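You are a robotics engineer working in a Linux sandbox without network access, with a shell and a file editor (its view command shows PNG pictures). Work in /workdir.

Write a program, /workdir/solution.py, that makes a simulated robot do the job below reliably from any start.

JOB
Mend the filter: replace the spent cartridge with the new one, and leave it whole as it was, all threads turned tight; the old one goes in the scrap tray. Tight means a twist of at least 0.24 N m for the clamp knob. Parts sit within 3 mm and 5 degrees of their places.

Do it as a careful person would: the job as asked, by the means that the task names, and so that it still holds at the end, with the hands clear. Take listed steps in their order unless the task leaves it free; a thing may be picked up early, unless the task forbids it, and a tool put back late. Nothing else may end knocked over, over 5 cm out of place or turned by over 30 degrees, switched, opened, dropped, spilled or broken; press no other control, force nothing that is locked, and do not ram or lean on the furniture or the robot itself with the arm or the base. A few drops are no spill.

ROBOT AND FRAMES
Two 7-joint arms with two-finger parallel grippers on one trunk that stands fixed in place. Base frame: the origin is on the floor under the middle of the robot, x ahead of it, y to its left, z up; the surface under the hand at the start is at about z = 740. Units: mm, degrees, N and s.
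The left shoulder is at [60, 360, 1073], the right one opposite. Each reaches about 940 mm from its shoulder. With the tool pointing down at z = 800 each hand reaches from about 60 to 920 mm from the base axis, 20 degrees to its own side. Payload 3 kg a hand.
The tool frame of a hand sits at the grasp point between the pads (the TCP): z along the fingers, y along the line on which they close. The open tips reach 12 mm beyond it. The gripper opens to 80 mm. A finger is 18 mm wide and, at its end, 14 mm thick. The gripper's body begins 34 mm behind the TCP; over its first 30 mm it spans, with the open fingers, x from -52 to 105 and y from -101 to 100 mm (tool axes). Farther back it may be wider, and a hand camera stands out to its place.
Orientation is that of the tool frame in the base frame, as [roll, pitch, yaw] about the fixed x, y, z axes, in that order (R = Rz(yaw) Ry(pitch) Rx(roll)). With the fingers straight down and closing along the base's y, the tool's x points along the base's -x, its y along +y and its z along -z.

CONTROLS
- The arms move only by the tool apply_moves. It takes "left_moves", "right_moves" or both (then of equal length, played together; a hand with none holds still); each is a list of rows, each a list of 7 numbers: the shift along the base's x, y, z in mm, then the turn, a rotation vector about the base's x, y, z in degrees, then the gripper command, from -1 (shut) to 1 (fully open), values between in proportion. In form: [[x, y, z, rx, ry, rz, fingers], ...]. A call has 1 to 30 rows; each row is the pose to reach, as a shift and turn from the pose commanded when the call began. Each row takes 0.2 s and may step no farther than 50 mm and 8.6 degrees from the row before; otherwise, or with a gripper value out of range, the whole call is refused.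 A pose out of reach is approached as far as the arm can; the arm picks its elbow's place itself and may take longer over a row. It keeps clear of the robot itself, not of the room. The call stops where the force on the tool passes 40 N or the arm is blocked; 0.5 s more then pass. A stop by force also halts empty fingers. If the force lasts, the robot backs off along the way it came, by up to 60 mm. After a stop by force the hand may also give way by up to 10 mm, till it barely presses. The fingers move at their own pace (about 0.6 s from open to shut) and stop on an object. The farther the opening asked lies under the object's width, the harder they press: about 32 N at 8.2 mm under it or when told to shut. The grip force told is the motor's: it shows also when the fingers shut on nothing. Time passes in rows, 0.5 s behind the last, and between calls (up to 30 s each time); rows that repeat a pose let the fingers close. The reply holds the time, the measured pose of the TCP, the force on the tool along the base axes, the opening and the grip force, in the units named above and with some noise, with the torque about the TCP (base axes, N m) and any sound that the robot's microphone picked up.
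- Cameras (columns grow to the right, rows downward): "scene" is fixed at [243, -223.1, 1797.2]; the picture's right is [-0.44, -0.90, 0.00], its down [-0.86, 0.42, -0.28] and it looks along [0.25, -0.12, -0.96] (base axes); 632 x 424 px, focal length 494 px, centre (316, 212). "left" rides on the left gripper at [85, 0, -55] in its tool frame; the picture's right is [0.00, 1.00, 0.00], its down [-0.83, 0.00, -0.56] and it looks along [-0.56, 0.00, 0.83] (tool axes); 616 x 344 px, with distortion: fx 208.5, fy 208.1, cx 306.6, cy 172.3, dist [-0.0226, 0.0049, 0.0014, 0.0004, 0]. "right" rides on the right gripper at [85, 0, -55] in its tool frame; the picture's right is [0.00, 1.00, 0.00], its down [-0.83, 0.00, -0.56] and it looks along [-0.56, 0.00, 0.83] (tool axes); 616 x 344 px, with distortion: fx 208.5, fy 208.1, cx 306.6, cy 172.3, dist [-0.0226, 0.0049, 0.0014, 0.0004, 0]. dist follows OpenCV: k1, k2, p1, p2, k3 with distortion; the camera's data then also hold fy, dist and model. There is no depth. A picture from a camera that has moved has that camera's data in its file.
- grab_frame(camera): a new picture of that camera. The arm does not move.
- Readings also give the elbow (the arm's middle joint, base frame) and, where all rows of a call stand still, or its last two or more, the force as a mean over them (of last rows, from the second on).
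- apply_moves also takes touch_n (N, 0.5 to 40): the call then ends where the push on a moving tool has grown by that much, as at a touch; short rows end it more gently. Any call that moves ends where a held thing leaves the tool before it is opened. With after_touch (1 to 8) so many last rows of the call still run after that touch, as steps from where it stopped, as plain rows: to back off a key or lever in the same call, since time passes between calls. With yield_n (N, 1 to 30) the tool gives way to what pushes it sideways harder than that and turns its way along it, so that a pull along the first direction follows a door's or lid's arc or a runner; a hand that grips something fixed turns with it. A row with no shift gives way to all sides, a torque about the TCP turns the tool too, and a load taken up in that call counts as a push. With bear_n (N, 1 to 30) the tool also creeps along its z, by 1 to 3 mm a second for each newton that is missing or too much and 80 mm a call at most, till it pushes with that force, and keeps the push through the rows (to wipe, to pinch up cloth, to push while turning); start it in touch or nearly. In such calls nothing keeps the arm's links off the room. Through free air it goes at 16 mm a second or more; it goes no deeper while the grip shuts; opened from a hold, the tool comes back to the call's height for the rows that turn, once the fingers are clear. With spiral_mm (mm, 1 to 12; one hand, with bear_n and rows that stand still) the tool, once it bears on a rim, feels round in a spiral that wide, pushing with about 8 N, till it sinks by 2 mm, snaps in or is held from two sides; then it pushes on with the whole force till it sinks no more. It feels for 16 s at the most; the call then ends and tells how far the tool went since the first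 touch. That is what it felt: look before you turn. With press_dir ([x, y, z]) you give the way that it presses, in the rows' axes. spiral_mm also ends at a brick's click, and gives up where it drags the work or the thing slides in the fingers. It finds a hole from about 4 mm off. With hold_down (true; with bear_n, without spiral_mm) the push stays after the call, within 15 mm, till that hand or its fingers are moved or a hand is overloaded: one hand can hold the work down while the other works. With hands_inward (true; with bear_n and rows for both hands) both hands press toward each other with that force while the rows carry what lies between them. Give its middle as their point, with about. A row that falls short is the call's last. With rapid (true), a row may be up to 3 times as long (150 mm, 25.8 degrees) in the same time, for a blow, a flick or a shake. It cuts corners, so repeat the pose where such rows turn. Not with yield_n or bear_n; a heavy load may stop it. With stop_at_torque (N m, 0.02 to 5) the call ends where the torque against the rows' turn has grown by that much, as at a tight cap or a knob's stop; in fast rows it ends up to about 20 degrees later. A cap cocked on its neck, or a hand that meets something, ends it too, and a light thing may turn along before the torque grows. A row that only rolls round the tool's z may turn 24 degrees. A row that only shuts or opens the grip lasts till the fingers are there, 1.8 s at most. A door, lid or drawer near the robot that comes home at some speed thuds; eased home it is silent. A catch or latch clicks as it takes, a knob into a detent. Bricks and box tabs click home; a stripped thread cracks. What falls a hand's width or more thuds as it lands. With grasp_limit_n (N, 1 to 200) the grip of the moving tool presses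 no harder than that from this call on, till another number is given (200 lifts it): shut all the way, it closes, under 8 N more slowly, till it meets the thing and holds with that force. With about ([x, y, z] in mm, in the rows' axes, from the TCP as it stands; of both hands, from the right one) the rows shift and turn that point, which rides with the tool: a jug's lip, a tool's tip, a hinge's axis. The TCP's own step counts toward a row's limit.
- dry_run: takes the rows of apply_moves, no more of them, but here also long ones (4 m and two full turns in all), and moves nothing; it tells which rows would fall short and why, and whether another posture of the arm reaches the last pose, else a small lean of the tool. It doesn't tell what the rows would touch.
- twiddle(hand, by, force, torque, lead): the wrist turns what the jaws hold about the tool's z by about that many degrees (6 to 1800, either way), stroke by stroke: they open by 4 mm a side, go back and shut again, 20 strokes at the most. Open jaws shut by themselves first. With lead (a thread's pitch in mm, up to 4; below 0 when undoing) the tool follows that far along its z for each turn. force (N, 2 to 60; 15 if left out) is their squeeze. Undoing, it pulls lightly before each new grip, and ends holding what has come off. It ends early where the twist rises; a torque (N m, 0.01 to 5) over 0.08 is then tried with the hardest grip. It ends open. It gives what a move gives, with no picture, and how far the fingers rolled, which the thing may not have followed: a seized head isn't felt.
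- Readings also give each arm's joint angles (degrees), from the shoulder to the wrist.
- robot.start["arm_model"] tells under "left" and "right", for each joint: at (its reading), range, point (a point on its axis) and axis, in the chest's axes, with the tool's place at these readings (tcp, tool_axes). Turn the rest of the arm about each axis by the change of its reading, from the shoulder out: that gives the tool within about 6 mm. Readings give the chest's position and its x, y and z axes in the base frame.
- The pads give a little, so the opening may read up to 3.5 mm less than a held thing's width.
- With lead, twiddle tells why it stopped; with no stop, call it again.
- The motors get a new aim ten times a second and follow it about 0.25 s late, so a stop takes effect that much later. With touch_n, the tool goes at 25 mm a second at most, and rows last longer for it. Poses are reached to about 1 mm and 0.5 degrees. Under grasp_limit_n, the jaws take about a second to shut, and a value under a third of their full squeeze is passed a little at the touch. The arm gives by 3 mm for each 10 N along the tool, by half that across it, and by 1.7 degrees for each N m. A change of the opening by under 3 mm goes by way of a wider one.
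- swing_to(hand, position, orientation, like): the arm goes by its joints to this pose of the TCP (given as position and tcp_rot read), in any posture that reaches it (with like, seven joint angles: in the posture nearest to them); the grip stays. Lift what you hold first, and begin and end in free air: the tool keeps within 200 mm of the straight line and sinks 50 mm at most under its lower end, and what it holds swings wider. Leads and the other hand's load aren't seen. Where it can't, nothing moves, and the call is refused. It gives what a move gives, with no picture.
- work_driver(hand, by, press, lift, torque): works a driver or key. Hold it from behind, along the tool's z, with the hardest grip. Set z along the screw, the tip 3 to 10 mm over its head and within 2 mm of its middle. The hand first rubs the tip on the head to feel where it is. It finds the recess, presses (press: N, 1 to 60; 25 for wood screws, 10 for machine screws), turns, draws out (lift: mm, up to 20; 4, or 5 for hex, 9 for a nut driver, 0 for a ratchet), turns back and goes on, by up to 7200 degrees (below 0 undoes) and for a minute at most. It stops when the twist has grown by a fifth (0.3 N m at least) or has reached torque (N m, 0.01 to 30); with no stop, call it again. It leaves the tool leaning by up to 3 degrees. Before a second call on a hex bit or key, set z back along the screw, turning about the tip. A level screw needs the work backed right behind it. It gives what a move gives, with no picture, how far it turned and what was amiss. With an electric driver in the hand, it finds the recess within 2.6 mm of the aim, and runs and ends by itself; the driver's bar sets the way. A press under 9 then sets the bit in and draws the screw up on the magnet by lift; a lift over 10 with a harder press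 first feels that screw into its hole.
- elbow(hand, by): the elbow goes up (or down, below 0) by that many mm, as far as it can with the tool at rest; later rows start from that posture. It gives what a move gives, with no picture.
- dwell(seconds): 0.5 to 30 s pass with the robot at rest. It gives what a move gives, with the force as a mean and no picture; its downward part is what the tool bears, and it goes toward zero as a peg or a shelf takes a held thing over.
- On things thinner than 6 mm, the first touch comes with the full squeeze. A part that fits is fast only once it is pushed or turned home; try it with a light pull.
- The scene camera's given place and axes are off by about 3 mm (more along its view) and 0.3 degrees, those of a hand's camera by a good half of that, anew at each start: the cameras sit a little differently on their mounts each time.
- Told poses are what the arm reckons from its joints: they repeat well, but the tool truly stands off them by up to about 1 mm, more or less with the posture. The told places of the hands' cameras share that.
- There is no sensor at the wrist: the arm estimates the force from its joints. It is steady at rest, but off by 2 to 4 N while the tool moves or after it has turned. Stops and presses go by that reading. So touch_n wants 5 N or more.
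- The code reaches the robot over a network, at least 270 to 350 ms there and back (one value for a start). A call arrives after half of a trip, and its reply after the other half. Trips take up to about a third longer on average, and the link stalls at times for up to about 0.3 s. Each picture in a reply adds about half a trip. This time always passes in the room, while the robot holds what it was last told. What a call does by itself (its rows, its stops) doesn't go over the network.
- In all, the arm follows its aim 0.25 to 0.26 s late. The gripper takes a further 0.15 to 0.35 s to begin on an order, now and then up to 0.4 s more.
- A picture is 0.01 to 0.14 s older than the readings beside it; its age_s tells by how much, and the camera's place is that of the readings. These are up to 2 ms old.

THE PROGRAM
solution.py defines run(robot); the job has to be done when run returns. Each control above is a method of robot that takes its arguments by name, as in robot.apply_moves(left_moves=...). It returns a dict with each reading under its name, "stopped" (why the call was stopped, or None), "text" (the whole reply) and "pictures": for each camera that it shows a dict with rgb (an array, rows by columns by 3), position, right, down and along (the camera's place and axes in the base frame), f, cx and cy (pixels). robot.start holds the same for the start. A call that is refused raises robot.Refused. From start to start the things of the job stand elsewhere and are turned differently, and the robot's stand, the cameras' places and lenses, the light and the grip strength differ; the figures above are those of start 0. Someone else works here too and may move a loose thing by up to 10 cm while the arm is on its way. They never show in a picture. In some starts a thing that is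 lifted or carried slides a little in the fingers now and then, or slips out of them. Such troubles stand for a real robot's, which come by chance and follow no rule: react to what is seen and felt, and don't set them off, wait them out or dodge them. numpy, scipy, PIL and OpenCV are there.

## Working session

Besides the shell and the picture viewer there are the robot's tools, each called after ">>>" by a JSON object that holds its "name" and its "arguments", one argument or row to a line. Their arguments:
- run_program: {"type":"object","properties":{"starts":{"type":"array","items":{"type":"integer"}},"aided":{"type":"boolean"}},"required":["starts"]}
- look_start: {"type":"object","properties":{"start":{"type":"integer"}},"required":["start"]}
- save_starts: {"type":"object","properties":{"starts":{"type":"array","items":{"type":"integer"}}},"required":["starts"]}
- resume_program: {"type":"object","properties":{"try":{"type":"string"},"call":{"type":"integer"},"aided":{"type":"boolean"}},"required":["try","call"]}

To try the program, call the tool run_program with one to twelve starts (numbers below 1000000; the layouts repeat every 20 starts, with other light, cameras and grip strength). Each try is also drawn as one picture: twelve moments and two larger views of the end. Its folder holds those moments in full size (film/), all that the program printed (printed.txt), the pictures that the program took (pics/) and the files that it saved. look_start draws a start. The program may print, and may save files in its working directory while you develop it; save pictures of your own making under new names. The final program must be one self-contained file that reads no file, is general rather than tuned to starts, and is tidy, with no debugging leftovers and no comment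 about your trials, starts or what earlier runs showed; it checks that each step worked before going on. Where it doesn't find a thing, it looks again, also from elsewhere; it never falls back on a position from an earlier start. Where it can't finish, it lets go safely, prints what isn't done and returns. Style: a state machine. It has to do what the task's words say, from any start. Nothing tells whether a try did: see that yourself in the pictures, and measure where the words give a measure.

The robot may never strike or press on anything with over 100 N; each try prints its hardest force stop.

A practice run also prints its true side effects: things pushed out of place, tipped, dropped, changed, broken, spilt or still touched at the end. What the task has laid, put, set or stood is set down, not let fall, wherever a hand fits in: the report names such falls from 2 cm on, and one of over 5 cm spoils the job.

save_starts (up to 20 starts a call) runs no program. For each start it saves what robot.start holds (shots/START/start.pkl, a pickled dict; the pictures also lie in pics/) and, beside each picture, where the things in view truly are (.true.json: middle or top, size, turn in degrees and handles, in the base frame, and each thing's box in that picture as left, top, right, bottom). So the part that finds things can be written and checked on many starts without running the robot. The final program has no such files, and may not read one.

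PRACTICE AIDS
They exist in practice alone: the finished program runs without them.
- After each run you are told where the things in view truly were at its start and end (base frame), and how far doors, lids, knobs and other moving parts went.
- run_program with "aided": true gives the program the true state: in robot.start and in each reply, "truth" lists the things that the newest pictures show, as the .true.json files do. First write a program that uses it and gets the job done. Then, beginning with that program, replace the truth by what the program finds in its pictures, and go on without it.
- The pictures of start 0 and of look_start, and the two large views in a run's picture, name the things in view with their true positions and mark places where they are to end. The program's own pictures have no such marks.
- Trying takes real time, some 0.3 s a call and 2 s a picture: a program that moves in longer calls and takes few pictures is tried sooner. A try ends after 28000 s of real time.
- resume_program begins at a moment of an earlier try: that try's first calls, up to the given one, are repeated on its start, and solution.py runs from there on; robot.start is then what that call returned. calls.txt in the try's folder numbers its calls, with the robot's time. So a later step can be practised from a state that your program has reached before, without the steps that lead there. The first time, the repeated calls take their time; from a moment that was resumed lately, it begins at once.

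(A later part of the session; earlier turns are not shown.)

```bash
cd /workdir && cat src/a_head.py src/b_view.py src/c_find.py
```

```text
"""Change the cartridge of the bench water filter.

From the base up, the filter's tie rod carries cartridge, pressure disc, housing
and clamp knob. The right hand takes the stack apart, puts the spent cartridge
in the scrap tray, rebuilds the stack round the new one and tightens the knob.
Units are mm, degrees and N, in the base frame.
"""
from collections import Counter, defaultdict
from copy import copy
from dataclasses import dataclass, replace
from functools import cached_property
from itertools import chain, product

import cv2
import numpy as np
from scipy import ndimage
from scipy.spatial.transform import Rotation

UP = np.array([0.0, 0.0, 1.0])
BENCH = 740.0


@dataclass(frozen=True)
class Part:
    """A round part, described along its axis from its foot up."""
    name: str
    drums: tuple    # (radius, from, to) of each of its cylinders
    bore: float     # radius of the countersunk hole at both ends; 0 if the ends differ
    colour: str
    seat: float     # height of its foot over the bench when it is fitted
    grip: float     # height of the TCP over its foot when it is held
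    waist: float    # height at which a leaning hand can hold it with the palm clear
    tilts: tuple    # of its axis, in the ways that it can lie after a fall

    @property
    def radius(self):
        return max(drum[0] for drum in self.drums)

    @property
    def height(self):
        return self.drums[-1][2]

    @property
    def opening(self):
        """The gap of the fingers as they come and go."""
        return 2 * self.radius + 15

    def middle(self, pose):
        return pose.point(self.height / 2)

    def sag(self, axis):
        """How far its lowest point is under its middle when its axis points that way."""
        return max(radius * np.hypot(*axis[:2]) - (end - self.height / 2) * axis[2]
                   for radius, *ends in self.drums for end in ends)

    def lowest(self, pose):
        """The least z of any of its points."""
        return self.middle(pose)[2] - self.sag(pose.axis)


KNOB = Part("clamp knob", ((9.0, 0.0, 8.2), (17.6, 8.2, 19.8), (15.4, 19.8, 22.0)), bore=0.0, colour="black",
            seat=165.0, grip=16.0, waist=14.0, tilts=(44, 90, 180))
HOUSING = Part("housing", ((29.8, 0.0, 124.3), (15.2, 124.3, 135.0)), bore=0.0, colour="blue",
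               seat=30.0, grip=116.0, waist=106.0, tilts=(90,))
DISC = Part("pressure disc", ((19.85, 0.0, 12.0),), bore=4.5, colour="orange",
            seat=138.0, grip=13.5, waist=6.0, tilts=(90,))
SPENT = Part("spent cartridge", ((23.0, 0.0, 100.0),), bore=7.0, colour="brown",
             seat=38.0, grip=106.0, waist=75.0, tilts=(90,))
NEW = replace(SPENT, name="new cartridge", colour="white", grip=105.5)
CLOSED = replace(HOUSING, name="closed filter",
                 drums=HOUSING.drums + tuple((r, a + HOUSING.height, b + HOUSING.height) for r, a, b in KNOB.drums))

ROD_TOP = BENCH + 177.0
KNOB_REST = ROD_TOP - 5.0     # the foot of the knob as it rests on the thread's start
PITCH = 1.25
TRAY_SIZE = np.array([150.0, 100.0])
TRAY_RIM = BENCH + 35.0
TRAY_FLOOR = BENCH + 4.0


# ---------------------------------------------------------------- geometry

def turn(vector):
    """Rotation matrix of a rotation vector."""
    return Rotation.from_rotvec(vector, degrees=True).as_matrix()


def unit(vector):
    return vector / (np.linalg.norm(vector, axis=-1, keepdims=True) + 1e-12)


def downward(yaw=0.0, lean=0.0):
    """Tool axes with the fingers down: at yaw 0 the camera is on the robot's side, and a lean raises it."""
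    return turn(UP * yaw) @ np.diag([-1.0, 1.0, -1.0]) @ turn([0.0, lean, 0.0])


def tilt(axis):
    return np.degrees(np.arccos(np.clip(axis[2], -1.0, 1.0)))


def heading(way):
    return np.degrees(np.arctan2(way[1], way[0]))


def at(xy, z):
    return np.array([xy[0], xy[1], z], float)


def lattice(*axes):
    """Every combination of the given values, one a row."""
    return np.stack(np.meshgrid(*axes, indexing="ij"), -1).reshape(-1, len(axes))


def spread(reach, step):
    return np.arange(-(reach // step), reach // step + 1) * float(step)


@dataclass
class Pose:
    """Where a part is: the middle of its foot and the way from foot to top."""
    foot: np.ndarray
    axis: np.ndarray

    def point(self, height):
        return self.foot + height * self.axis

    def carried(self, place, axes):
        """This pose, given in the tool's axes, with the tool at the given pose."""
        return Pose(place + axes @ self.foot, axes @ self.axis)

    def held(self, place, axes):
        """This pose in the axes of a tool at the given pose."""
        return Pose((self.foot - place) @ axes, self.axis @ axes)


# ---------------------------------------------------------------- pictures

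def camera_axes(picture):
    return np.array([picture["right"], picture["down"], picture["along"]], float)


class View:
    """A picture with its camera; `hand` (place, axes, opening) masks the fingers in it."""

    def __init__(self, picture, hand):
        self.rgb = picture["rgb"].astype(np.float32)
        self.eye = np.array(picture["position"], float)
        self.axes = camera_axes(picture)
        self.focal = np.array([picture["f"], picture.get("fy", picture["f"])])
        self.centre = np.array([picture["cx"], picture["cy"]], float)
        self.dist = np.array(picture.get("dist", np.zeros(5)), float)
        self.hand = hand
        self.clear = np.zeros(self.rgb.shape[:2], np.float32)
        self.clear[3:-5, 3:-3] = 1.0
        self._mask_fingers(*hand)

    def remounted(self, error):
        """The view with its camera moved by error[:3] in the tool's axes, its centre by error[3:] pixels."""
        view = copy(self)
        view.eye, view.centre = self.eye + self.hand[1] @ error[:3], self.centre + error[3:]
        return view

    def _mask_fingers(self, place, axes, gap):
        tip = list(product((-10, 10), (-0.5, 16), (-12, 13)))
        shank = list(product((-11, 11), (3, 18), (-10,))) + list(product((-13, 13), (6, 42), (-40,)))
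        for side, corners in product((-1, 1), (tip, shank)):
            points = (np.array(corners, float) + [0, gap / 2, 0]) * [1, side, 1]
            pixels = self.project(place + points @ axes.T).round().astype(np.int32)
            cv2.fillConvexPoly(self.clear, cv2.convexHull(pixels), 0.0)

    def project(self, points):
        local = (points - self.eye) @ self.axes.T
        depth = np.maximum(local[..., 2], 1.0)
        x, y = np.clip(local[..., 0] / depth, -3, 3), np.clip(local[..., 1] / depth, -3, 3)
        k1, k2, p1, p2, k3 = self.dist
        r2 = np.minimum(x * x + y * y, 4.0)
        gain = 1 + r2 * (k1 + r2 * (k2 + r2 * k3))
        bent = np.stack([x * gain + 2 * p1 * x * y + p2 * (r2 + 2 * x * x),
                         y * gain + 2 * p2 * x * y + p1 * (r2 + 2 * y * y)], -1)
        return bent * self.focal + self.centre

    @staticmethod
    def read(image, pixels):
        """The image's values at pixels of shape (rows, columns, 2); 0 outside it."""
        pixels = pixels.astype(np.float32)
        return np.concatenate([cv2.remap(image, pixels[i:i + 30000], None, cv2.INTER_LINEAR)
                               for i in range(0, len(pixels), 30000)] or [pixels[..., 0]])

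    @cached_property
    def tones(self):
        """Brightness and two colour differences."""
        mix = np.array([[0.33, 0.34, 0.33], [0.7, -0.7, 0.0], [0.5, 0.5, -1.0]], np.float32)
        return cv2.GaussianBlur(self.rgb, (0, 0), 0.7) @ mix.T

    @cached_property
    def level(self):
        """The step in tone, per pixel, that counts as a clear edge at each place."""
        return 1.5 + 0.03 * cv2.GaussianBlur(self.tones[..., 0], (0, 0), 2.0)

    @cached_property
    def slopes(self):
        gx = cv2.Scharr(self.tones, cv2.CV_32F, 1, 0) / 32
        gy = cv2.Scharr(self.tones, cv2.CV_32F, 0, 1) / 32
        products = np.stack([(gx * gx).sum(-1), (gx * gy).sum(-1), (gy * gy).sum(-1)], -1)
        return products / self.level[..., None] ** 2

    @cached_property
    def chroma(self):
        """Logs of red over green, of blue over green, and of green."""
        logs = np.log(cv2.GaussianBlur(self.rgb, (0, 0), 0.9) + 4)
        return np.dstack([logs[..., 0] - logs[..., 1], logs[..., 2] - logs[..., 1], logs[..., 1]])

    @cached_property
    def wood(self):
        """The chroma of the bench top, the brightest warm surface of any size."""
        red, blue, light = self.chroma[::4, ::4].reshape(-1, 3).T
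        merit = np.clip(red - blue, 0, 0.45) * np.exp(light) * (red < 0.35)
        return np.median(np.c_[red, blue, light][merit >= np.percentile(merit, 88)], 0)

    @cached_property
    def colours(self):
        """For each colour's name, an image of how well the pixels show it, from 0 to 1."""
        def ramp(value, none, full):
            return np.clip((value - none) / (full - none), 0, 1).astype(np.float32)

        red, blue, _ = np.moveaxis(self.chroma, -1, 0)
        redder, bluer, lighter = np.moveaxis(self.chroma - self.wood, -1, 0)
        grey = ramp(redder - bluer, -0.08, -0.2) * ramp(blue - red, 0.2, 0.1)
        return {
            "blue": ramp(blue - red, 0.03, 0.15),
            "red": ramp(red, 0.3, 0.45) * ramp(red + 2 * blue, -0.1, 0.15),
            "orange": ramp(redder, 0.15, 0.3) * ramp(red + 2 * blue, 0.1, -0.2),
            "brown": ramp(redder, 0.0, 0.06) * ramp(red + 2 * blue, 0.2, -0.1) * ramp(lighter, -0.2, -0.4),
            "white": grey * ramp(lighter, -1.0, -0.6),
            "black": grey * ramp(lighter, -0.45, -0.8),
            "wood": (1 - ramp(redder - bluer, -0.13, -0.23)) * ramp(abs(redder - 0.03), 0.2, 0.12)
            * ramp(bluer, -0.45, -0.3) * ramp(lighter, -1.3, -1.0),
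        }

    def edge_support(self, pixels, normals):
        """From 0 to 1: how clearly an edge runs across each normal."""
        xx, xy, yy = np.moveaxis(self.read(self.slopes, pixels), -1, 0)
        nx, ny = normals[..., 0], normals[..., 1]
        across = xx * nx * nx + 2 * xy * nx * ny + yy * ny * ny
        strength = np.maximum(across - 4 * (xx + yy - across), 0)
        return strength / (strength + 1)

    def nearest_edges(self, pixels, normals, reach):
        """Way along each normal to the edge near it, in pixels, and that edge's weight."""
        steps = spread(reach + 0.75, 0.25)
        profile = self.read(self.tones, pixels[:, None] + steps[:, None] * normals[:, None])
        slope = ndimage.gaussian_filter1d(profile, 2.0, axis=1, order=1, mode="nearest")
        slope = 4 * np.linalg.norm(slope, axis=-1) / (self.read(self.level, pixels[:, None]) + 1e-3)
        before, here, after = slope[:, :-2], slope[:, 1:-1], slope[:, 2:]
        peaks = (here > before) & (here >= after)
        merit = peaks * here / (here + 2) * np.exp(-(steps[1:-1] / reach) ** 2)
        best = np.arange(len(pixels)), merit.argmax(1)
        bend = np.minimum(before[best] - 2 * here[best] + after[best], -1e-6)
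        way = steps[1:-1][best[1]] + 0.125 * np.clip((before[best] - after[best]) / bend, -1, 1)
        support = self.edge_support((pixels + way[:, None] * normals)[None], normals)[0]
        return way, support * peaks[best]


def crossing(part, starts, ways):
    """For lines in the part's own axes: where each enters and leaves each drum."""
    a = (ways[:, :2] ** 2).sum(1) + 1e-9
    b = (starts[:, :2] * ways[:, :2]).sum(1)
    rise = np.where(np.abs(ways[:, 2]) < 1e-6, 1e-6, ways[:, 2])
    for radius, low, high in part.drums:
        root = np.sqrt(np.maximum(b * b - a * ((starts[:, :2] ** 2).sum(1) - (radius - 0.1) ** 2), 0))
        ends = np.sort([(low + 0.1 - starts[:, 2]) / rise, (high - 0.1 - starts[:, 2]) / rise], 0)
        yield np.maximum((-b - root) / a, ends[0]), np.minimum((-b + root) / a, ends[1])


def part_axes(pose, eye):
    """Rows: toward the eye, sideways, and along the part."""
    side = unit(np.cross(pose.axis, eye - pose.foot + 1e-6))
    return np.array([np.cross(side, pose.axis), side, pose.axis])


def hides(part, pose, eye, points):
    """Which of the points lie behind the part, seen from the eye."""
    frame = part_axes(pose, eye)
    lines = (points - pose.foot) @ frame.T, unit(eye - points) @ frame.T
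    return np.any([leave > np.maximum(enter, 0) for enter, leave in crossing(part, *lines)], 0)


def outline(part, pose, eye):
    """Points on the part's rims and flanks, the edges' directions there, and which can be seen."""
    frame = part_axes(pose, eye)
    distance, _, eye_height = frame @ (eye - pose.foot)
    points, runs, shown = [], [], []

    def arc(radius, height, start, end, count, visible):
        angle = start + (end - start) * (np.arange(count) + 0.5) / count
        points.append(np.c_[radius * np.cos(angle), radius * np.sin(angle), np.full(count, height)])
        runs.append(np.c_[-np.sin(angle), np.cos(angle), np.zeros(count)])
        shown.append(np.full(count, visible))

    for radius, low, high in part.drums:
        half = np.arccos(min(radius / distance, 1.0))
        for height, facing in ((low, eye_height < low), (high, eye_height > high)):
            crisp = not facing or part in (NEW, SPENT)
            arc(radius, height, -half, half, int(radius * 0.8), half > 0.2 and crisp)
            arc(radius, height, half, 2 * np.pi - half, int(radius * 1.4), facing)
        heights = np.arange(low + 2, high, 5.0)
        for angle in (-half, half):
            points.append(np.outer(heights, UP) + [radius * np.cos(angle), radius * np.sin(angle), 0])
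            runs.append(np.tile(UP, (len(heights), 1)))
            shown.append(np.full(len(heights), half > 0.5))
    sunk = 0.2 * part.bore
    height = part.height - sunk if eye_height > part.height / 2 else sunk
    arc(part.bore, height, 0, 2 * np.pi, 14, False)
    points, shown = pose.foot + np.concatenate(points) @ frame, np.concatenate(shown)
    shown &= ~hides(part, pose, eye, points)
    shown[-14:] = part.bore > 0 and abs(eye_height - part.height / 2) > part.height / 2 + 0.5 * distance
    return points, np.concatenate(runs) @ frame, shown


def trace(view, part, pose, others=()):
    """The part's outline in a view: points, pixels, normals, and which of them are in plain sight."""
    points, runs, shown = outline(part, pose, view.eye)
    pixels = view.project(points)
    normals = unit(view.project(points + 0.1 * runs) - pixels)[:, ::-1] * [1, -1]
    shown &= view.read(view.clear, pixels[None])[0] > 0.99
    for other, other_pose in others:
        shown &= ~hides(other, other_pose, view.eye, points)
    return points, pixels, normals, shown


def fit_edges(model, guess, doubt, reaches=(3.0, 2.0, 1.5, 1.5)):
    """Adjust numbers till outlines lie on edges; returns them with the share of outline matched.

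    model(numbers) lists (view, part, pose, others in front); doubt is the guess's spread.
    """
    guess = np.array(guess, float)
    numbers, prior, share = guess.copy(), np.diag(1 / np.square(doubt)), 0.0
    for reach in reaches:
        nudged = [model(numbers + 0.01 * step) for step in np.eye(len(numbers))]
        slopes, ways, weights = [], [], []
        for i, (view, part, pose, others) in enumerate(model(numbers)):
            _, pixels, normals, shown = trace(view, part, pose, others)
            if shown.sum() < 8:
                continue
            moved = [v.project(outline(q, p, v.eye)[0]) for v, q, p, _ in (n[i] for n in nudged)]
            slopes.append(((np.array(moved) - pixels) * normals).sum(-1).T[shown] / 0.01)
            way, weight = view.nearest_edges(pixels[shown], normals[shown], reach)
            ways.append(way)
            weights.append(weight)
        if not ways:
            return numbers, 0.0
        slopes, ways, weights = map(np.concatenate, (slopes, ways, weights))
        change = np.zeros(len(numbers))
        for scale in (reach, reach / 2, reach / 4, reach / 4):
            trust = 2 * weights / (1 + ((ways - slopes @ change) / scale) ** 2) ** 2
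            change = np.linalg.solve((slopes.T * trust) @ slopes + prior,
                                     (slopes.T * trust) @ ways + prior @ (guess - numbers))
        numbers += change
        share = np.mean(weights * np.exp(-((ways - slopes @ change) / 1.2) ** 2))
    return numbers, share


# ---------------------------------------------------------------- finding things

def likeness(view, part, pose, shifts, others=()):
    """From 0 to 1, for each shift of the pose: how well outline and colour agree with the view."""
    angle = np.arange(10) * np.pi / 5
    if abs(pose.axis[2]) > 0.7:
        top = pose.point(part.height * (pose.axis[2] > 0))
        lit = top + 0.7 * part.radius * np.c_[np.cos(angle), np.sin(angle), 0 * angle]
    else:
        lit = pose.point(np.linspace(0.4, 0.85, 10)[:, None] * part.height) + 0.6 * part.radius * UP
    spots = np.r_[lit, pose.point(np.linspace(0.1, 0.7, 10)[:, None] * part.height)]
    pixels = view.project(spots + shifts[:, None])
    seen = view.read(view.clear, pixels)
    shade = view.read(view.colours[part.colour], pixels) * seen
    if shade.sum(1).max() < 3:
        return np.zeros(len(shifts))
    for other, other_pose in others:
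        seen *= ~hides(other, other_pose, view.eye, spots)
    colour = ((shade * seen).reshape(-1, 2, 10).sum(2) / np.maximum(seen.reshape(-1, 2, 10).sum(2), 4)).max(1)
    points, _, normals, shown = trace(view, part, pose, others)
    if colour.max() < 0.35 or shown.sum() < 16:
        return np.zeros(len(shifts))
    support = view.edge_support(view.project(points[shown] + shifts[:, None]), normals[shown])
    return support.sum(1) / (shown.sum() + 4) * np.clip((colour - 0.2) / 0.4, 0, 1)


def agreement(views, part, pose, shifts, others):
    """The likeness in the two views that show the part best."""
    return np.sort([likeness(view, part, pose, shifts, others) for view in views], axis=0)[-2:].mean(0)


def resting_axes(part):
    """The ways in which the part's axis can point after a fall."""
    headings = np.arange(0, 180 if part.bore else 360, 6 if part.height > 50 else 15)
    return [turn(UP * angle) @ turn([0, lean, 0]) @ UP
            for lean in (0, *part.tilts) for angle in (headings if lean % 180 else [0])]


def tiles(around, reach, floor=BENCH):
    """The middles of the 20 mm squares that cover the floor within reach of a place."""
    steps = lattice(spread(reach + 10, 20), spread(reach + 10, 20), [0.0])
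    return at(around, floor) + steps[np.linalg.norm(steps, axis=1) < reach + 20]


def refine(views, part, pose, others=(), doubt=(4.0, 4.0, 0.01)):
    """The pose fitted to the edges, its likeness and how closely it fits; `doubt` is that about x, y and z."""
    def posed(numbers):
        axis = turn(UP * numbers[3]) @ pose.axis
        return Pose(part.middle(pose) + numbers[:3] - axis * part.height / 2, axis)

    numbers, share = fit_edges(lambda n: [(view, part, posed(n), others) for view in views], np.zeros(4), (*doubt, 6))
    return posed(numbers), agreement(views, part, posed(numbers), np.zeros((1, 3)), others)[0], share


def locate(views, part, ground, axes=(UP,), others=()):
    """The likeliest pose of a part that rests on one of the ground's tiles, and its likeness."""
    distance = np.linalg.norm(ground + UP * part.height - views[0].eye, axis=1).min(initial=np.inf)
    count = int(np.clip(14 * views[0].focal[0] / distance, 6, 20))
    fine = ((np.arange(count) + 0.5) / count - 0.5) * 20
    shifts, found = lattice(fine, fine, [0.0]), defaultdict(list)
    for axis in axes:
        rest = Pose(UP * part.sag(axis) - axis * part.height / 2, axis)
        marks = rest.point(np.array([[0.3], [0.6], [1.0]]) * part.height)
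        probes = ground[:, None] + (marks[:, None] + lattice(spread(14, 7), spread(14, 7), [0.0])).reshape(-1, 3)
        shades = [view.read(view.colours[part.colour], view.project(probes)).mean(1) for view in views]
        for tile in ground[np.max(shades, axis=0) > 0.12]:
            scores = agreement(views, part, Pose(tile + rest.foot, axis), shifts, others)
            found[round(tilt(axis))].append((Pose(tile + rest.foot + shifts[scores.argmax()], axis), scores.max()))
    fitted = [refine(views, part, pose, others) for alike in found.values()
              for pose, score in sorted(alike, key=lambda f: -f[1])[:5] if score > 0.1]
    return max(fitted, key=lambda f: f[1] * f[2] ** 2, default=(None, 0.0))[:2]


def locate_held(view, part, gripped, first_view):
    """The pose of a held part in the tool's axes, or None; in the first view it was as gripped.

    The pads centre it, so it can only have slid along them or swung between them.
    """
    pivot, long = min(-gripped.foot @ gripped.axis, part.height - 4), part.height > 50
    doubt = (0.5, 3, 2, 0.3, 0.3) if long else (0.2, 3, 0.4, 0.3, 0.2)

    def in_tool(numbers):
        axis = turn([numbers[4], numbers[2], 0.0]) @ gripped.axis
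        return Pose(gripped.point(pivot) + [numbers[0], numbers[3], numbers[1]] - pivot * axis, axis)

    def fitted(seen, guess):
        return fit_edges(lambda n: [(seen, part, in_tool(n).carried(*seen.hand[:2]), ())], guess, doubt)

    before, _ = fitted(first_view, np.zeros(5))
    _, pixels, normals, shown = trace(view, part, in_tool(before).carried(*view.hand[:2]))
    (then, clear), (now, still) = (seen.nearest_edges(pixels[shown], normals[shown], 2.0) for seen in (first_view, view))
    if np.sum(clear * (still > 0.5) * (abs(now - then) < 0.7)) > 0.7 * clear.sum():
        return gripped
    slides, found = lattice(spread(12, 1), [0.0], np.arange(-6.0, 17.0)), []
    for swing in spread(24, 1.5 if long else 4):
        points, _, normals, shown = trace(view, part, in_tool(before + [0, 0, swing, 0, 0]).carried(*view.hand[:2]))
        pixels = view.project(points[shown] + (slides @ view.hand[1].T)[:, None])
        oddness = np.sqrt(np.abs(slides[:, 0]) + np.maximum(-slides[:, 2], 0) + abs(swing) / 3)
        scores = view.edge_support(pixels, normals[shown]).mean(1) - (0.05 if long else 0.15) * oddness
        found.append((scores.max(), [*slides[scores.argmax(), ::2], swing, 0, 0]))
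    after, share = fitted(view, before + max(found)[1])
    return in_tool(after - before) if share > 0.25 else None


def plan_view(view, cells, height, others):
    """Pixels of a grid of places at one height, and which of them the view shows."""
    points = np.dstack([cells, np.full(cells.shape[:2], height)])
    pixels = view.project(points)
    seen = view.read(view.clear, pixels) > 0.99
    for part, pose in others:
        for nudge in lattice([-4, 4], [-4, 4], [0]):
            seen &= ~hides(part, Pose(pose.foot + nudge, pose.axis), view.eye, points.reshape(-1, 3)).reshape(seen.shape)
    return pixels, seen


def grid(around, reach, step):
    xs, ys = around[0] + spread(reach[0], step), around[1] + spread(reach[1], step)
    return lattice(xs, ys).reshape(len(xs), len(ys), 2)


def in_rectangle(places, angle, size):
    return (np.abs(places @ turn(UP * angle)[:2, :2]) <= size / 2).all(-1)


def locate_tray(views, around, reach, others, known=None):
    """Middle and heading of the red tray, or None; a known pose stands unless another fits clearly better."""
    cells = grid(around, (reach + 90, reach + 90), 3)
    votes, counts = np.zeros((2, *cells.shape[:2]), np.float32)
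    for view in views:
        pixels, seen = plan_view(view, cells, TRAY_RIM - 5, others)
        votes += seen * (2 * view.read(view.colours["red"], pixels) - 1)
        counts += seen
    votes /= np.maximum(counts, 1)
    best, tray = 0.4, None
    if known and votes[in_rectangle(cells - known[0], known[1], TRAY_SIZE)].mean() > 0.25:
        best, tray = votes[in_rectangle(cells - known[0], known[1], TRAY_SIZE)].mean() + 0.15, known
    for angle in range(0, 180, 5):
        shape = in_rectangle(grid((0, 0), (93, 93), 3), angle, TRAY_SIZE).astype(np.float32)
        cover = cv2.filter2D(votes, -1, shape / shape.sum(), borderType=cv2.BORDER_CONSTANT)
        if cover.max() > best:
            best, tray = cover.max(), (cells[cover > cover.max() - 0.01].mean(0), angle)
    return tray


class BenchMap:
    """Where the bench is bare, and how high the things on the rest of it may be.

    Small things count as low, large ones rise backward like the leaflets, and a wall stands on the right.
    """
    STEP = 4.0
    LOW = BENCH + 30.0

    def __init__(self, views, rod, tray, others):
        self.cells = grid(rod, (360, 520), self.STEP)
        votes, counts = np.zeros((2, *self.cells.shape[:2]))
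        for view in views:
            pixels, seen = plan_view(view, self.cells, BENCH, others)
            smooth = view.slopes[..., 0] + view.slopes[..., 2] < 2.0
            votes += seen * view.read(view.colours["wood"] * smooth, pixels)
            counts += seen
        covered = (self.away(rod) < 80) | in_rectangle(self.cells - tray[0], tray[1], TRAY_SIZE + 50)
        for part, pose in others:
            covered |= self.away(pose.foot) < part.radius + 15
        wood = ndimage.binary_opening(votes > 0.5 * counts, iterations=2)
        known = ndimage.binary_propagation(covered, mask=wood | covered)
        bare = ndimage.binary_closing(wood & known, iterations=2)
        self.room = ndimage.distance_transform_edt(bare) * self.STEP

        rows = np.arange(len(bare))[:, None]
        wall_side = np.cumsum(bare.any(0)) == 0
        off_edge = (rows < np.median(bare.argmax(0)[bare.any(0)]) + 2) & ~bare & ~wall_side
        unknown = ndimage.binary_opening(~(bare | covered | off_edge))
        inside = ndimage.distance_transform_edt(unknown) * self.STEP
        behind = (rows - np.maximum.accumulate(rows * ~unknown)) * self.STEP
        heights = np.where(wall_side, 330 * (inside > 24), np.minimum(1.5 * behind, 6 * inside) * (behind > 35))
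        heights = np.maximum(BENCH + np.minimum(heights, 330), self.LOW)
        keep = unknown & (inside < np.where(wall_side, 50, 130))
        keep[1::2] = keep[:, 1::2] = False
        self.posts = np.c_[self.cells[keep], heights[keep]]
        base = self.cells[(votes < 0.8) & (self.away(rod) < 70)]
        self.base = np.c_[base, np.full(len(base), BENCH + HOUSING.seat)]
        self.top = (inside < 20) & ~off_edge & (self.away(rod) > 50)

    def away(self, place):
        return np.linalg.norm(self.cells - place[:2], axis=-1)

    def read(self, layer, places):
        return ndimage.map_coordinates(layer, ((places[:, :2] - self.cells[0, 0]) / self.STEP).T, order=0)

    def block(self, place):
        """Note that a place which looked bare is not."""
        self.room = np.minimum(self.room, self.away(place))
```

```bash
cd /workdir && cat src/d_arm.py src/dd_room.py
```

```text
# ---------------------------------------------------------------- the arm

class Dropped(Exception):
    """The held part has left the fingers."""


class Stuck(Exception):
    """The job cannot go on."""


class Arm:
    """One arm, moved to absolute poses; `aim` is the pose last commanded."""

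    def __init__(self, robot, side):
        self.robot, self.side, self.reply = robot, side, robot.start
        self.shoulder = np.array([60.0, 360.0 if side == "left" else -360.0])
        self.lose_aim()
        self.opening, self.squeeze = 80.0, 200
        self.load, self.width = None, 0.0
        self.mount_error = np.zeros(5)
        camera = robot.start["pictures"][side]
        self.mount = self.axes.T @ (camera["position"] - self.place), camera_axes(camera) @ self.axes

    def reading(self, name):
        return np.array(self.reply[f"{self.side}_{name}"], float)

    @property
    def place(self):
        return self.reading("position")

    @property
    def axes(self):
        return Rotation.from_euler("xyz", self.reading("tcp_rot"), degrees=True).as_matrix()

    @property
    def gap(self):
        return float(self.reading("finger_gap"))

    @property
    def wrist(self):
        return self.reading("joint angles")[6]

    def bearing(self, place):
        return heading(place[:2] - self.shoulder)

    def lose_aim(self):
        """After a stop the aim is known only roughly; the readings of the next free moves refine it."""
        self.aim, self.aim_axes, self.fixes = self.place, self.axes, np.zeros(3)

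    def call(self, control, **arguments):
        self.reply = getattr(self.robot, control)(**arguments)
        if self.load and self.gap < self.width - 6:
            self.lose_aim()
            raise Dropped
        return self.reply["stopped"]

    def play(self, rows, **options):
        moves = [[*map(float, row), self.opening / 40 - 1] for row in rows]
        return self.call("apply_moves", **{f"{self.side}_moves": moves}, **options)

    def shift(self, way, spin=np.zeros(3), step=45.0, swing=8.3, **options):
        """Shift and turn the tool along a straight line; True unless something stopped it."""
        count = max(np.linalg.norm(way) / step, np.linalg.norm(spin) / swing, 0.1)
        if options:
            shares = np.linspace(0, 1, int(np.ceil(count)) + 1)
        else:
            shares = (1 - np.cos(np.linspace(0, np.pi, int(np.ceil(count * np.pi / 2)) + 1))) / 2
        for first in range(0, len(shares) - 1, 30):
            rows = np.outer(shares[first + 1:first + 31] - shares[first], np.r_[way, spin])
            stopped = self.play(rows, **options)
            if stopped and "row's line" in stopped and not np.any(spin):
                self.aim = self.aim + unit(way) * (unit(way) @ (self.place - self.aim))
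                self.fixes[way != 0] = 0
            elif stopped:
                self.lose_aim()
            if stopped:
                return False
            self.aim, self.aim_axes = self.aim + rows[-1, :3], turn(rows[-1, 3:]) @ self.aim_axes
        return True

    def move(self, place, axes=None, step=45.0, **options):
        """Go to a pose through free air, rolling whichever way keeps the wrist within its range."""
        axes = self.aim_axes if axes is None else axes
        spin = Rotation.from_matrix(axes @ self.aim_axes.T).as_rotvec(degrees=True)
        wrist = self.wrist - spin[2] + self.bearing(place) - self.bearing(self.aim)
        if abs(spin[2]) > 60 and not -195 < wrist < 125:
            spin -= 360 * unit(spin)
        if max(np.linalg.norm(place - self.aim), np.linalg.norm(spin) / 3) < 0.1:
            return True
        if not self.shift(place - self.aim, spin, step, **options):
            return False
        if np.linalg.norm(self.place - self.aim) > 8:
            self.aim, self.fixes = self.place, np.zeros(3)
            return False
        self.fixes = np.minimum(self.fixes + 1, 8)
        lag = Rotation.from_matrix(self.axes @ self.aim_axes.T).as_rotvec(degrees=True)
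        self.aim, self.aim_axes = self.aim + (self.place - self.aim) / self.fixes, turn(lag / self.fixes[0]) @ self.aim_axes
        return True

    def creep(self, place):
        """Go slowly to a place among other things; True unless the tool touched one."""
        return self.move(place, step=5.0, touch_n=12.0)

    def reaches(self, place, axes):
        """Whether the tool can turn to the given axes where it is, and then go to the place."""
        spin = Rotation.from_matrix(axes @ self.aim_axes.T).as_rotvec(degrees=True)
        rows = [[*map(float, np.r_[share * (place - self.aim), spin]), self.opening / 40 - 1] for share in (0, 1)]
        return "fall short" not in self.robot.dry_run(**{f"{self.side}_moves": rows})["text"]

    def feel(self, rise, step=2.0, force=6.0):
        """Go up or down by `rise`; True if the tool met something on the way."""
        return not self.shift(UP * rise, step=step, touch_n=force)

    def roll(self, angle, rise=0.0, **options):
        """Turn the upright tool anticlockwise, seen from above."""
        return self.shift(UP * rise, UP * angle, swing=23.0, grasp_limit_n=self.squeeze, **options)

    def fingers(self, opening, squeeze=200):
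        self.opening, self.squeeze = opening, squeeze
        self.play(np.zeros((1, 6)), grasp_limit_n=squeeze)

    def look(self):
        return self.view(self.robot.grab_frame(camera=self.side))

    def view(self, reply):
        picture = reply["pictures"][self.side]
        axes = camera_axes(picture).T @ self.mount[1]
        return View(picture, (picture["position"] - axes @ self.mount[0], axes, self.gap)).remounted(self.mount_error)



# ---------------------------------------------------------------- room for the hand

LEANS = (-32, -16, 0, 16, 32, 50)   # beyond these the gripper's body would meet the bench
AMPLE = 25.0


def setting_lean(in_hand, lean):
    """The lean at which to set down a part that was gripped at `lean`.

    That is one which stands it up, or lays it down from its head, and else the same.
    """
    best = np.clip(np.degrees(np.arctan2(in_hand.axis[0], -in_hand.axis[2])), LEANS[0], LEANS[-1])
    before, after = (tilt(downward(0, angle) @ in_hand.axis) for angle in (lean, best))
    return best if after < 15 or before - after > 70 else lean


@dataclass
class Stance:
    """A pose of the hand at a part, with the room that it has there."""
    place: np.ndarray
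    yaw: float
    lean: float
    room: float

    @property
    def axes(self):
        return downward(self.yaw, self.lean)


class Clutter:
    """All that the hand must miss as it handles a part: posts, as rows of x, y and top height."""

    def __init__(self, arm, bench, part, known_posts, small_things):
        self.arm, self.bench, self.part, self.known_posts = arm, bench, part, known_posts
        posts = np.r_[known_posts, bench.posts[small_things | (bench.posts[:, 2] > bench.LOW)]]
        points = (posts[:, None] - np.outer(np.arange(0, 340, 20), UP)).reshape(-1, 3)
        self.points = points[points[:, 2] > BENCH]
        half = part.opening / 2
        self.boxes = np.array([((-10, -half - 15, -10), (10, half + 15, 12)),     # finger tips
                               ((-12, -half - 28, -34), (12, half + 28, -10)),    # finger shanks
                               ((-30, -102, -115), (30, 102, -34)),               # palm
                               ((-52, -22, -115), (105, 22, -42)),                # camera and its bracket
                               ((-46, -46, -155), (72, 72, -115)),                # flange
                               ((-55, -55, -290), (55, 55, -155))])               # wrist

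    def room(self, place, axes):
        """The hand's distance from everything, up to what is ample; along the fingers less will do."""
        points = (self.points - place) @ axes
        points = points[(np.abs(points[:, :2]) < 130).all(1), None]
        x, y, z = np.maximum(np.maximum(self.boxes[:, 0] - points, points - self.boxes[:, 1]), 0).T
        return np.min(np.maximum(np.hypot(x, y), 2.5 * z), initial=AMPLE)

    def floor_room(self, places):
        """How far the bench is bare round each of the places."""
        gaps = np.linalg.norm(places[:, None, :2] - self.known_posts[:, :2], axis=-1)
        return np.minimum(self.bench.read(self.bench.room, places), gaps.min(1))

    def yaws(self, place, first, step):
        """The yaws, in steps from a given one, that are within the wrist's range at a place."""
        return [yaw for yaw in first + spread(360, step) if -112 < yaw - self.arm.bearing(place) < 200]

    def stances(self, point, in_tool=np.zeros(3), lean=0.0, liked=0.0):
        """Stances that bring a point of the tool to a given point: the roomiest near the liked yaw first."""
        found = []
        for yaw in self.yaws(point, liked, 15):
            axes = downward(yaw, lean)
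            found.append(Stance(point - axes @ in_tool, yaw, lean, self.room(point - axes @ in_tool, axes)))
        return sorted(found, key=lambda stance: 0.06 * abs(stance.yaw - liked) - stance.room - 4 * min(stance.room, 5))

    def rescues(self, pose, righting):
        """Stances for gripping the part however it rests, the roomiest first: those that can right it, or the rest."""
        part, found = self.part, []
        step = 15 if abs(pose.axis[2]) > 0.98 else 180 if part.height > 50 else 90
        heights = (part.waist, part.height / 2, part.height - part.waist) if step == 180 else (part.waist,)
        for yaw, lean, height in product(self.yaws(pose.foot, heading(pose.axis), step), LEANS, heights):
            axes = downward(yaw, lean)
            place = pose.point(height) - 5 * axes[:, 2]
            place[2] = max(place[2], part.lowest(pose) + 19)
            in_hand = pose.held(place, axes)
            if part.lowest(in_hand) > -32 and righting == (abs(setting_lean(in_hand, lean) - lean) > 10):
                found.append(Stance(place, yaw, lean, self.room(place, axes)))
        return sorted((stance for stance in found if stance.room > 2), key=lambda s: 0.1 * abs(s.lean) - s.room)

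    def settings(self, spot, in_hand, lean):
        """Stances in which a part gripped at `lean` rests on a spot; if it lies, their room is also that to right it."""
        lean = setting_lean(in_hand, lean)
        axis = downward(0, lean) @ in_hand.axis
        found = self.stances(spot + UP * self.part.sag(axis), self.part.middle(in_hand), lean)
        if tilt(axis) > 30:
            for stance in found:
                pose = in_hand.carried(stance.place, stance.axes)
                ends = pose.point(np.array([[0.1], [0.9]]) * self.part.height)
                stance.room = min(stance.room, self.floor_room(ends).min() - self.part.radius - 4)
                rescues = stance.room > 2 and self.rescues(pose, righting=True)
                stance.room = min(stance.room, rescues[0].room if rescues else 0.0)
            found.sort(key=lambda stance: -stance.room)
        return found
```

```bash
cd /workdir && sed -n 1,330p src/e_job.py
```

```text
# ---------------------------------------------------------------- the job

PLAN = ((KNOB, "bench"), (HOUSING, "bench"), (DISC, "bench"), (SPENT, "tray"),
        (NEW, "rod"), (DISC, "rod"), (HOUSING, "rod"), (KNOB, "rod"))
CLEAR_HEIGHT = BENCH + 205.0
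STROKE = 252.0
TIGHT = 0.4     # N m; well over the 0.24 that is asked


class Job:
    """The state machine: each state is a method that returns the next one."""

    def __init__(self, robot):
        self.arm, self.idle_arm = Arm(robot, "right"), Arm(robot, "left")
        self.plan = list(PLAN)
        self.detour = False     # the part goes to a free place first, to be gripped anew
        self.stack = [SPENT, DISC, HOUSING, KNOB]
        self.threaded = True
        self.poses = {}         # of the parts that are not on the rod
        self.yaw = 0.0          # of the hand as it last travelled
        self.yaws = {}          # of the hand as it set each part down
        self.in_hand = None     # pose of the held part in the tool's axes
        self.as_gripped = None  # that pose as the part was lifted, with a view of it
        self.gripping = None    # the stance in which the part is taken
        self.spot = None        # where it is to be set down
        self.rod = self.tray = self.bench = self.surveys = None
        self.setbacks = Counter()
        self.failures = 0

    # ---- what is known

    @property
    def part(self):
        return self.plan[0][0]

    @property
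    def goal(self):
        return "bench" if self.detour else self.plan[0][1]

    def seated(self, part):
        return Pose(at(self.rod, KNOB_REST if part == KNOB and not self.threaded else BENCH + part.seat), UP)

    def held_pose(self):
        return self.in_hand.carried(self.arm.place, self.arm.axes)

    def others(self, part=None):
        """Every part but the given one, with its pose."""
        known = {**{fitted: self.seated(fitted) for fitted in self.stack}, **self.poses}
        if self.arm.load:
            known[self.arm.load] = self.held_pose()
        return [(other, pose) for other, pose in known.items() if other != part]

    def in_tray(self, places):
        return in_rectangle(places[..., :2] - self.tray[0], self.tray[1], TRAY_SIZE)

    def ground(self, around, reach):
        """Tiles of the bench and the tray's floor near a place."""
        places = tiles(around, reach)
        places[self.in_tray(places), 2] = TRAY_FLOOR
        return places[self.in_tray(places) | self.bench.read(self.bench.top, places) | (reach < 30)]

    def setback(self, what, limit=4):
        """Count a step that did not work, and give up when it keeps failing."""
        print(what)
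        self.setbacks[what] += 1
        if self.setbacks[what] > limit:
            raise Stuck(what)

    # ---- choosing places

    def clutter(self, small_things=True):
        """All that is in the way as the next part is handled."""
        circle = np.array([[np.cos(a), np.sin(a), 0.0] for a in np.arange(12) * np.pi / 6])
        rim = lattice(np.linspace(-0.5, 0.5, 13), np.linspace(-0.5, 0.5, 9)) * TRAY_SIZE
        rim = self.tray[0] + rim[(np.abs(rim) > TRAY_SIZE / 2 - 1).any(1)] @ turn(UP * self.tray[1])[:2, :2].T
        posts = [self.bench.base, np.c_[rim, np.full(len(rim), TRAY_RIM)], at(self.rod, ROD_TOP) + 5 * circle]
        for (other, pose), share in product(self.others(self.part), (0, 0.33, 0.67, 1)):
            bulge = UP * other.radius * np.hypot(*pose.axis[:2])
            posts.append(pose.point(share * other.height) + bulge + other.radius * circle)
        if SPENT in self.stack and self.arm.load:
            posts.append(at(self.tray[0], TRAY_FLOOR + SPENT.height) + 35 * circle)
        return Clutter(self.arm, self.bench, self.part, np.concatenate(posts), small_things)

    def settings(self):
        return self.clutter().settings(self.spot, self.in_hand, self.gripping.lean)

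    def free_spot(self):
        """A bare place on the bench where the hand can set its part down and fetch it again."""
        part, clutter = self.part, self.clutter()
        cells = self.bench.cells[::4, ::4].reshape(-1, 2)
        room, reach = clutter.floor_room(cells), np.linalg.norm(cells - self.arm.shoulder, axis=1)
        fit = np.flatnonzero((room > part.radius + 10) & (reach > 330) & (reach < 760) & ~self.in_tray(cells))
        crowding = sum(np.maximum(150 - np.linalg.norm(cells - pose.foot[:2], axis=1), 0) * other.height
                       for other, pose in self.poses.items())
        merit = (np.minimum(room, 90) - 0.003 * crowding - 0.1 * np.linalg.norm(cells - self.rod, axis=1)
                 - 0.5 * np.maximum(420 - reach, 0) - 0.5 * np.maximum(reach - 700, 0))
        best, spot = -np.inf, None
        for i in fit[np.argsort(-merit[fit])]:
            if merit[i] + 4 * AMPLE <= best:
                break
            hand_room = clutter.settings(at(cells[i], BENCH), self.in_hand, self.gripping.lean)[0].room
            if hand_room > 5 and merit[i] + 4 * hand_room > best:
                best, spot = merit[i] + 4 * hand_room, at(cells[i], BENCH)
        if spot is None:
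            raise Stuck(f"there is no free place for the {part.name}")
        return spot

    # ---- moving

    def go(self, place, axes=None):
        while not self.arm.move(place, axes):
            self.setback("the arm was stopped in free air", limit=2)
            self.arm.shift(UP * 20)

    def clear_height(self):
        """The height of the TCP at which hand and load pass over everything."""
        if not self.arm.load:
            return CLEAR_HEIGHT + 12
        return CLEAR_HEIGHT + np.linalg.norm(self.in_hand.foot) + self.part.radius * np.hypot(*self.in_hand.axis[:2])

    def in_open(self, xy):
        """The nearest place at which the hand can turn clear of wall, leaflet and robot."""
        return np.clip(xy[:2], (310, self.rod[1] - 250), self.rod + (60, 300))

    def travel(self, xy, yaw=0.0, height=0.0):
        """Rise clear of everything, right the hand, and cross to the open place nearest the given one.

        The yaw is followed only so far as the wrist is sure to reach it.
        """
        clear, leaning = self.clear_height(), tilt(-self.arm.aim_axes[:, 2]) > 10
        if self.arm.aim[2] < clear - 5:
            self.go(at(self.arm.aim, clear + 40 * leaning))
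        self.go(at(self.in_open(self.arm.aim), self.arm.aim[2]))
        if leaning:
            self.go(self.arm.aim, downward(self.yaw))
        place = at(self.in_open(xy), max(clear, height))
        self.yaw = np.clip(yaw, self.arm.bearing(place) - 75, self.arm.bearing(place) + 155)
        self.go(place, downward(self.yaw))

    def hover(self, stances):
        """Bring the hand high over the first of the stances that the arm reaches; returns that one."""
        for stance in stances:
            leaning = abs(stance.lean) > 10
            self.travel(stance.place, stance.yaw, self.clear_height() + 40 * leaning)
            if (self.yaw == stance.yaw and not leaning) or self.arm.reaches(stance.place, stance.axes):
                self.go(self.arm.aim, stance.axes)
                self.go(at(stance.place, self.arm.aim[2]))
                return stance
        raise Stuck(f"the hand has no room to handle the {self.part.name}")

    def bring_foot(self, place):
        """Move the held part's foot to a place, with the part upright."""
        axes = Rotation.align_vectors([UP], [downward() @ self.in_hand.axis])[0].as_matrix() @ downward()
        self.go(place - axes @ self.in_hand.foot, axes)

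    def let_go(self):
        self.arm.load = None
        self.arm.fingers(self.part.opening)

    # ---- looking

    def look_over(self, xy, height=0.0):
        self.travel(xy, height=height)
        return self.arm.look()

    def wide_views(self):
        """Pictures from high over several places near the filter."""
        for offset in ((-115, 160), (-115, -110), (-20, 30), (-170, 30), (-100, 280)):
            yield self.look_over(self.rod + offset, BENCH + 390)

    def confirm(self, view, part, pose):
        """Note the exact pose of a part if the view shows it about as given; True if it does."""
        pose, score = locate([view], part, self.ground(part.middle(pose), 0), [pose.axis], self.others(part))
        if score > 0.35:
            self.poses[part] = pose
        return score > 0.35

    def examine(self, part, around):
        """Look at a place from three sides and note how the part rests there; True if it is there."""
        views = [self.look_over(around[:2] + offset) for offset in ((-50, 0), (40, 130), (40, -130))]
        pose, score = locate(views, part, self.ground(around, 25), resting_axes(part), self.others(part))
        if score > 0.5:
            self.poses[part] = pose
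        return score > 0.5

    def search(self, part, origin, view):
        """Find a part that has left a place, and may have fallen over."""
        self.poses.pop(part, None)
        ground = self.ground(origin, 450)
        for view in chain([view], self.wide_views()):
            pose, score = locate([view], part, ground, resting_axes(part), self.others(part))
            if score < 0.35:
                continue
            if self.examine(part, part.middle(pose)):
                pose = self.poses[part]
                if part.bore and tilt(pose.axis) > 45 and pose.axis[:2] @ (part.middle(pose) - origin)[:2] < 0:
                    self.poses[part] = Pose(pose.point(part.height), -pose.axis)
                return
            ground = ground[np.linalg.norm((ground - part.middle(pose))[:, :2], axis=1) > 30]
        raise Stuck(f"the {part.name} is not to be seen")

    def follow_parts(self, view):
        """Note the new places of free parts that the view shows to have been moved."""
        for part, pose in list(self.poses.items()):
            in_sight = trace(view, part, pose, self.others(part))[3].sum() / outline(part, pose, view.eye)[2].sum()
            if in_sight > 0.8 and not self.confirm(view, part, pose):
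                pose, score = locate([view], part, self.ground(pose.foot, 130), others=self.others(part))
                if score > 0.5:
                    self.poses[part] = pose

    def follow_tray(self, view):
        """Note where the tray now is, looking from elsewhere if need be; True unless it is plainly where it was."""
        before = self.tray[0]
        for tries, view in enumerate(chain([view], self.wide_views())):
            tray = locate_tray([view], before, 150, self.others(), self.tray)
            if tray:
                self.tray = tray
                return tries > 0 or np.linalg.norm(tray[0] - before) > 12
        raise Stuck("the scrap tray is not to be seen")

    def measure_hold(self):
        """Look how the held part sits in the fingers now; returns the view."""
        view = self.arm.look()
        self.in_hand = locate_held(view, self.part, *self.as_gripped) or self.in_hand
        return view

    def seat_error(self, part):
        """Look from over the rod how far the part stands off its seat; infinity if it isn't seen near there."""
        seat = self.seated(part)
        pose, score, _ = refine([self.look_over(self.rod)], part, seat, doubt=(0.2, 0.2, 3.0))
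        return abs(pose.foot[2] - seat.foot[2]) if score > 0.4 else np.inf

    # ---- states: finding one's way about

    def find_filter(self):
        """Park the left arm and find the filter."""
        views = [arm.view(arm.reply) for arm in (self.arm, self.idle_arm)]
        if not all(self.idle_arm.move(at(xy, BENCH + 470)) for xy in (self.idle_arm.aim, (340, 470))):
            raise Stuck("the left arm cannot be parked")
        self.rod = self.arm.shoulder + (480, 100)
        for view in chain(views, self.wide_views()):
            pose, score = locate([view], CLOSED, tiles(self.rod, 350, BENCH + CLOSED.seat))
            if score > 0.58:
                self.rod = pose.foot[:2]
                return self.survey
        raise Stuck("the filter is not to be seen")

    def survey(self):
        """Find the new cartridge and the tray, and map the bench."""
        views = []
        for view in self.wide_views():
            views.append(view)
            pose, score = locate([view], CLOSED, tiles(self.rod, 30, BENCH + CLOSED.seat))
            if score > 0.5:
                self.rod = pose.foot[:2]
            self.tray = locate_tray(views, self.rod, 350, self.others())
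            if self.tray and len(views) > 1:
                pose, score = max((locate([v], NEW, tiles(self.rod, 400), others=self.others()) for v in views[-2:]),
                                  key=lambda found: found[1])
                if score > 0.55:
                    self.poses[NEW] = pose
                    self.surveys = views
                    return self.calibrate
        raise Stuck("the new cartridge or the scrap tray is not to be seen")

    def calibrate(self):
        """Look at the filter from all round, for the rod's axis and the camera's true seat."""
        views, sightings = [], []
        for yaw, height in ((0, 260), (150, 215), (40, 215), (-80, 215)):
            self.go(at(self.rod, BENCH + height))
            self.arm.roll(self.arm.wrist + yaw)
            views.append(self.arm.look())
            pose, score = locate(views[-1:], CLOSED, tiles(self.rod, 10, BENCH + CLOSED.seat))
            if score < 0.35:
                self.setback("the filter is not clear in the picture", limit=2)
                return self.calibrate
            sightings.append(pose.foot[:2])
        rows = np.concatenate([np.c_[np.eye(2), -view.hand[1][:2, :2]] for view in views])
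        rough = np.linalg.lstsq(rows, np.concatenate(sightings), rcond=None)[0]

        def model(numbers):
            axis = turn([*numbers[7:], 0.0]) @ UP
            pose = Pose(at(numbers, ROD_TOP) - axis * (ROD_TOP - BENCH - CLOSED.seat), axis)
            return [(view.remounted(numbers[2:7]), CLOSED, pose, ()) for view in views]

        numbers, share = fit_edges(model, [*rough, 0, 0, 0, 0, 0], (3, 3, 2, 2, 1.5, 0.7, 0.7, 0.15, 0.15),
                                   (4.0, 3.0, 2.0, 2.0, 1.5, 1.5))
        if share < 0.35:
            self.setback("the filter is not clear in the picture", limit=2)
            return self.calibrate
        self.rod, self.arm.mount_error = numbers[:2], numbers[2:7]
        views = [view.remounted(self.arm.mount_error) for view in self.surveys + views]
        self.bench = BenchMap(views, self.rod, self.tray, self.others())
        return self.take

    # ---- states: taking a part

    def take(self):
        """Open the fingers for the next part and choose how to come at it."""
        self.arm.opening, self.detour = self.part.opening, False
        return self.approach_stack if self.part in self.stack else self.approach

    def approach_stack(self):
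        """Bring the open fingers just over the top part on the rod."""
        place = self.seated(self.part).point(self.part.grip)
        self.gripping = self.hover([Stance(place, yaw=0.0, lean=0.0, room=np.inf)])
        self.go(at(place, max(place[2] + 20, ROD_TOP - 10)))
        return self.grip

    def approach(self):
        """Bring the open fingers just over a part that stands free, watching that nothing is moved."""
        part, pose = self.part, self.poses[self.part]
        stances = self.clutter().stances(pose.point(part.grip), liked=self.yaws.get(part, 0.0))
        if tilt(pose.axis) > 10 or stances[0].room < 2:
            return self.lean_in
        first = self.hover(stance for stance in stances if stance.room >= 2)
        for height in (45.0, 20.0):
            view = self.arm.look()
            if not self.confirm(view, part, self.poses[part]):
                self.setback(f"the {part.name} is not where it was")
                self.search(part, pose.foot, view)
                return self.take
            if height > 30:
                self.follow_parts(view)
            place = self.poses[part].point(part.grip)
            self.gripping = replace(first, place=place, room=self.clutter().room(place, first.axes))
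            if (np.linalg.norm(place - first.place) > 15 or self.gripping.room < first.room / 3
                    or not self.arm.creep(place + UP * (max(part.height - part.grip, 0) + height))):
```

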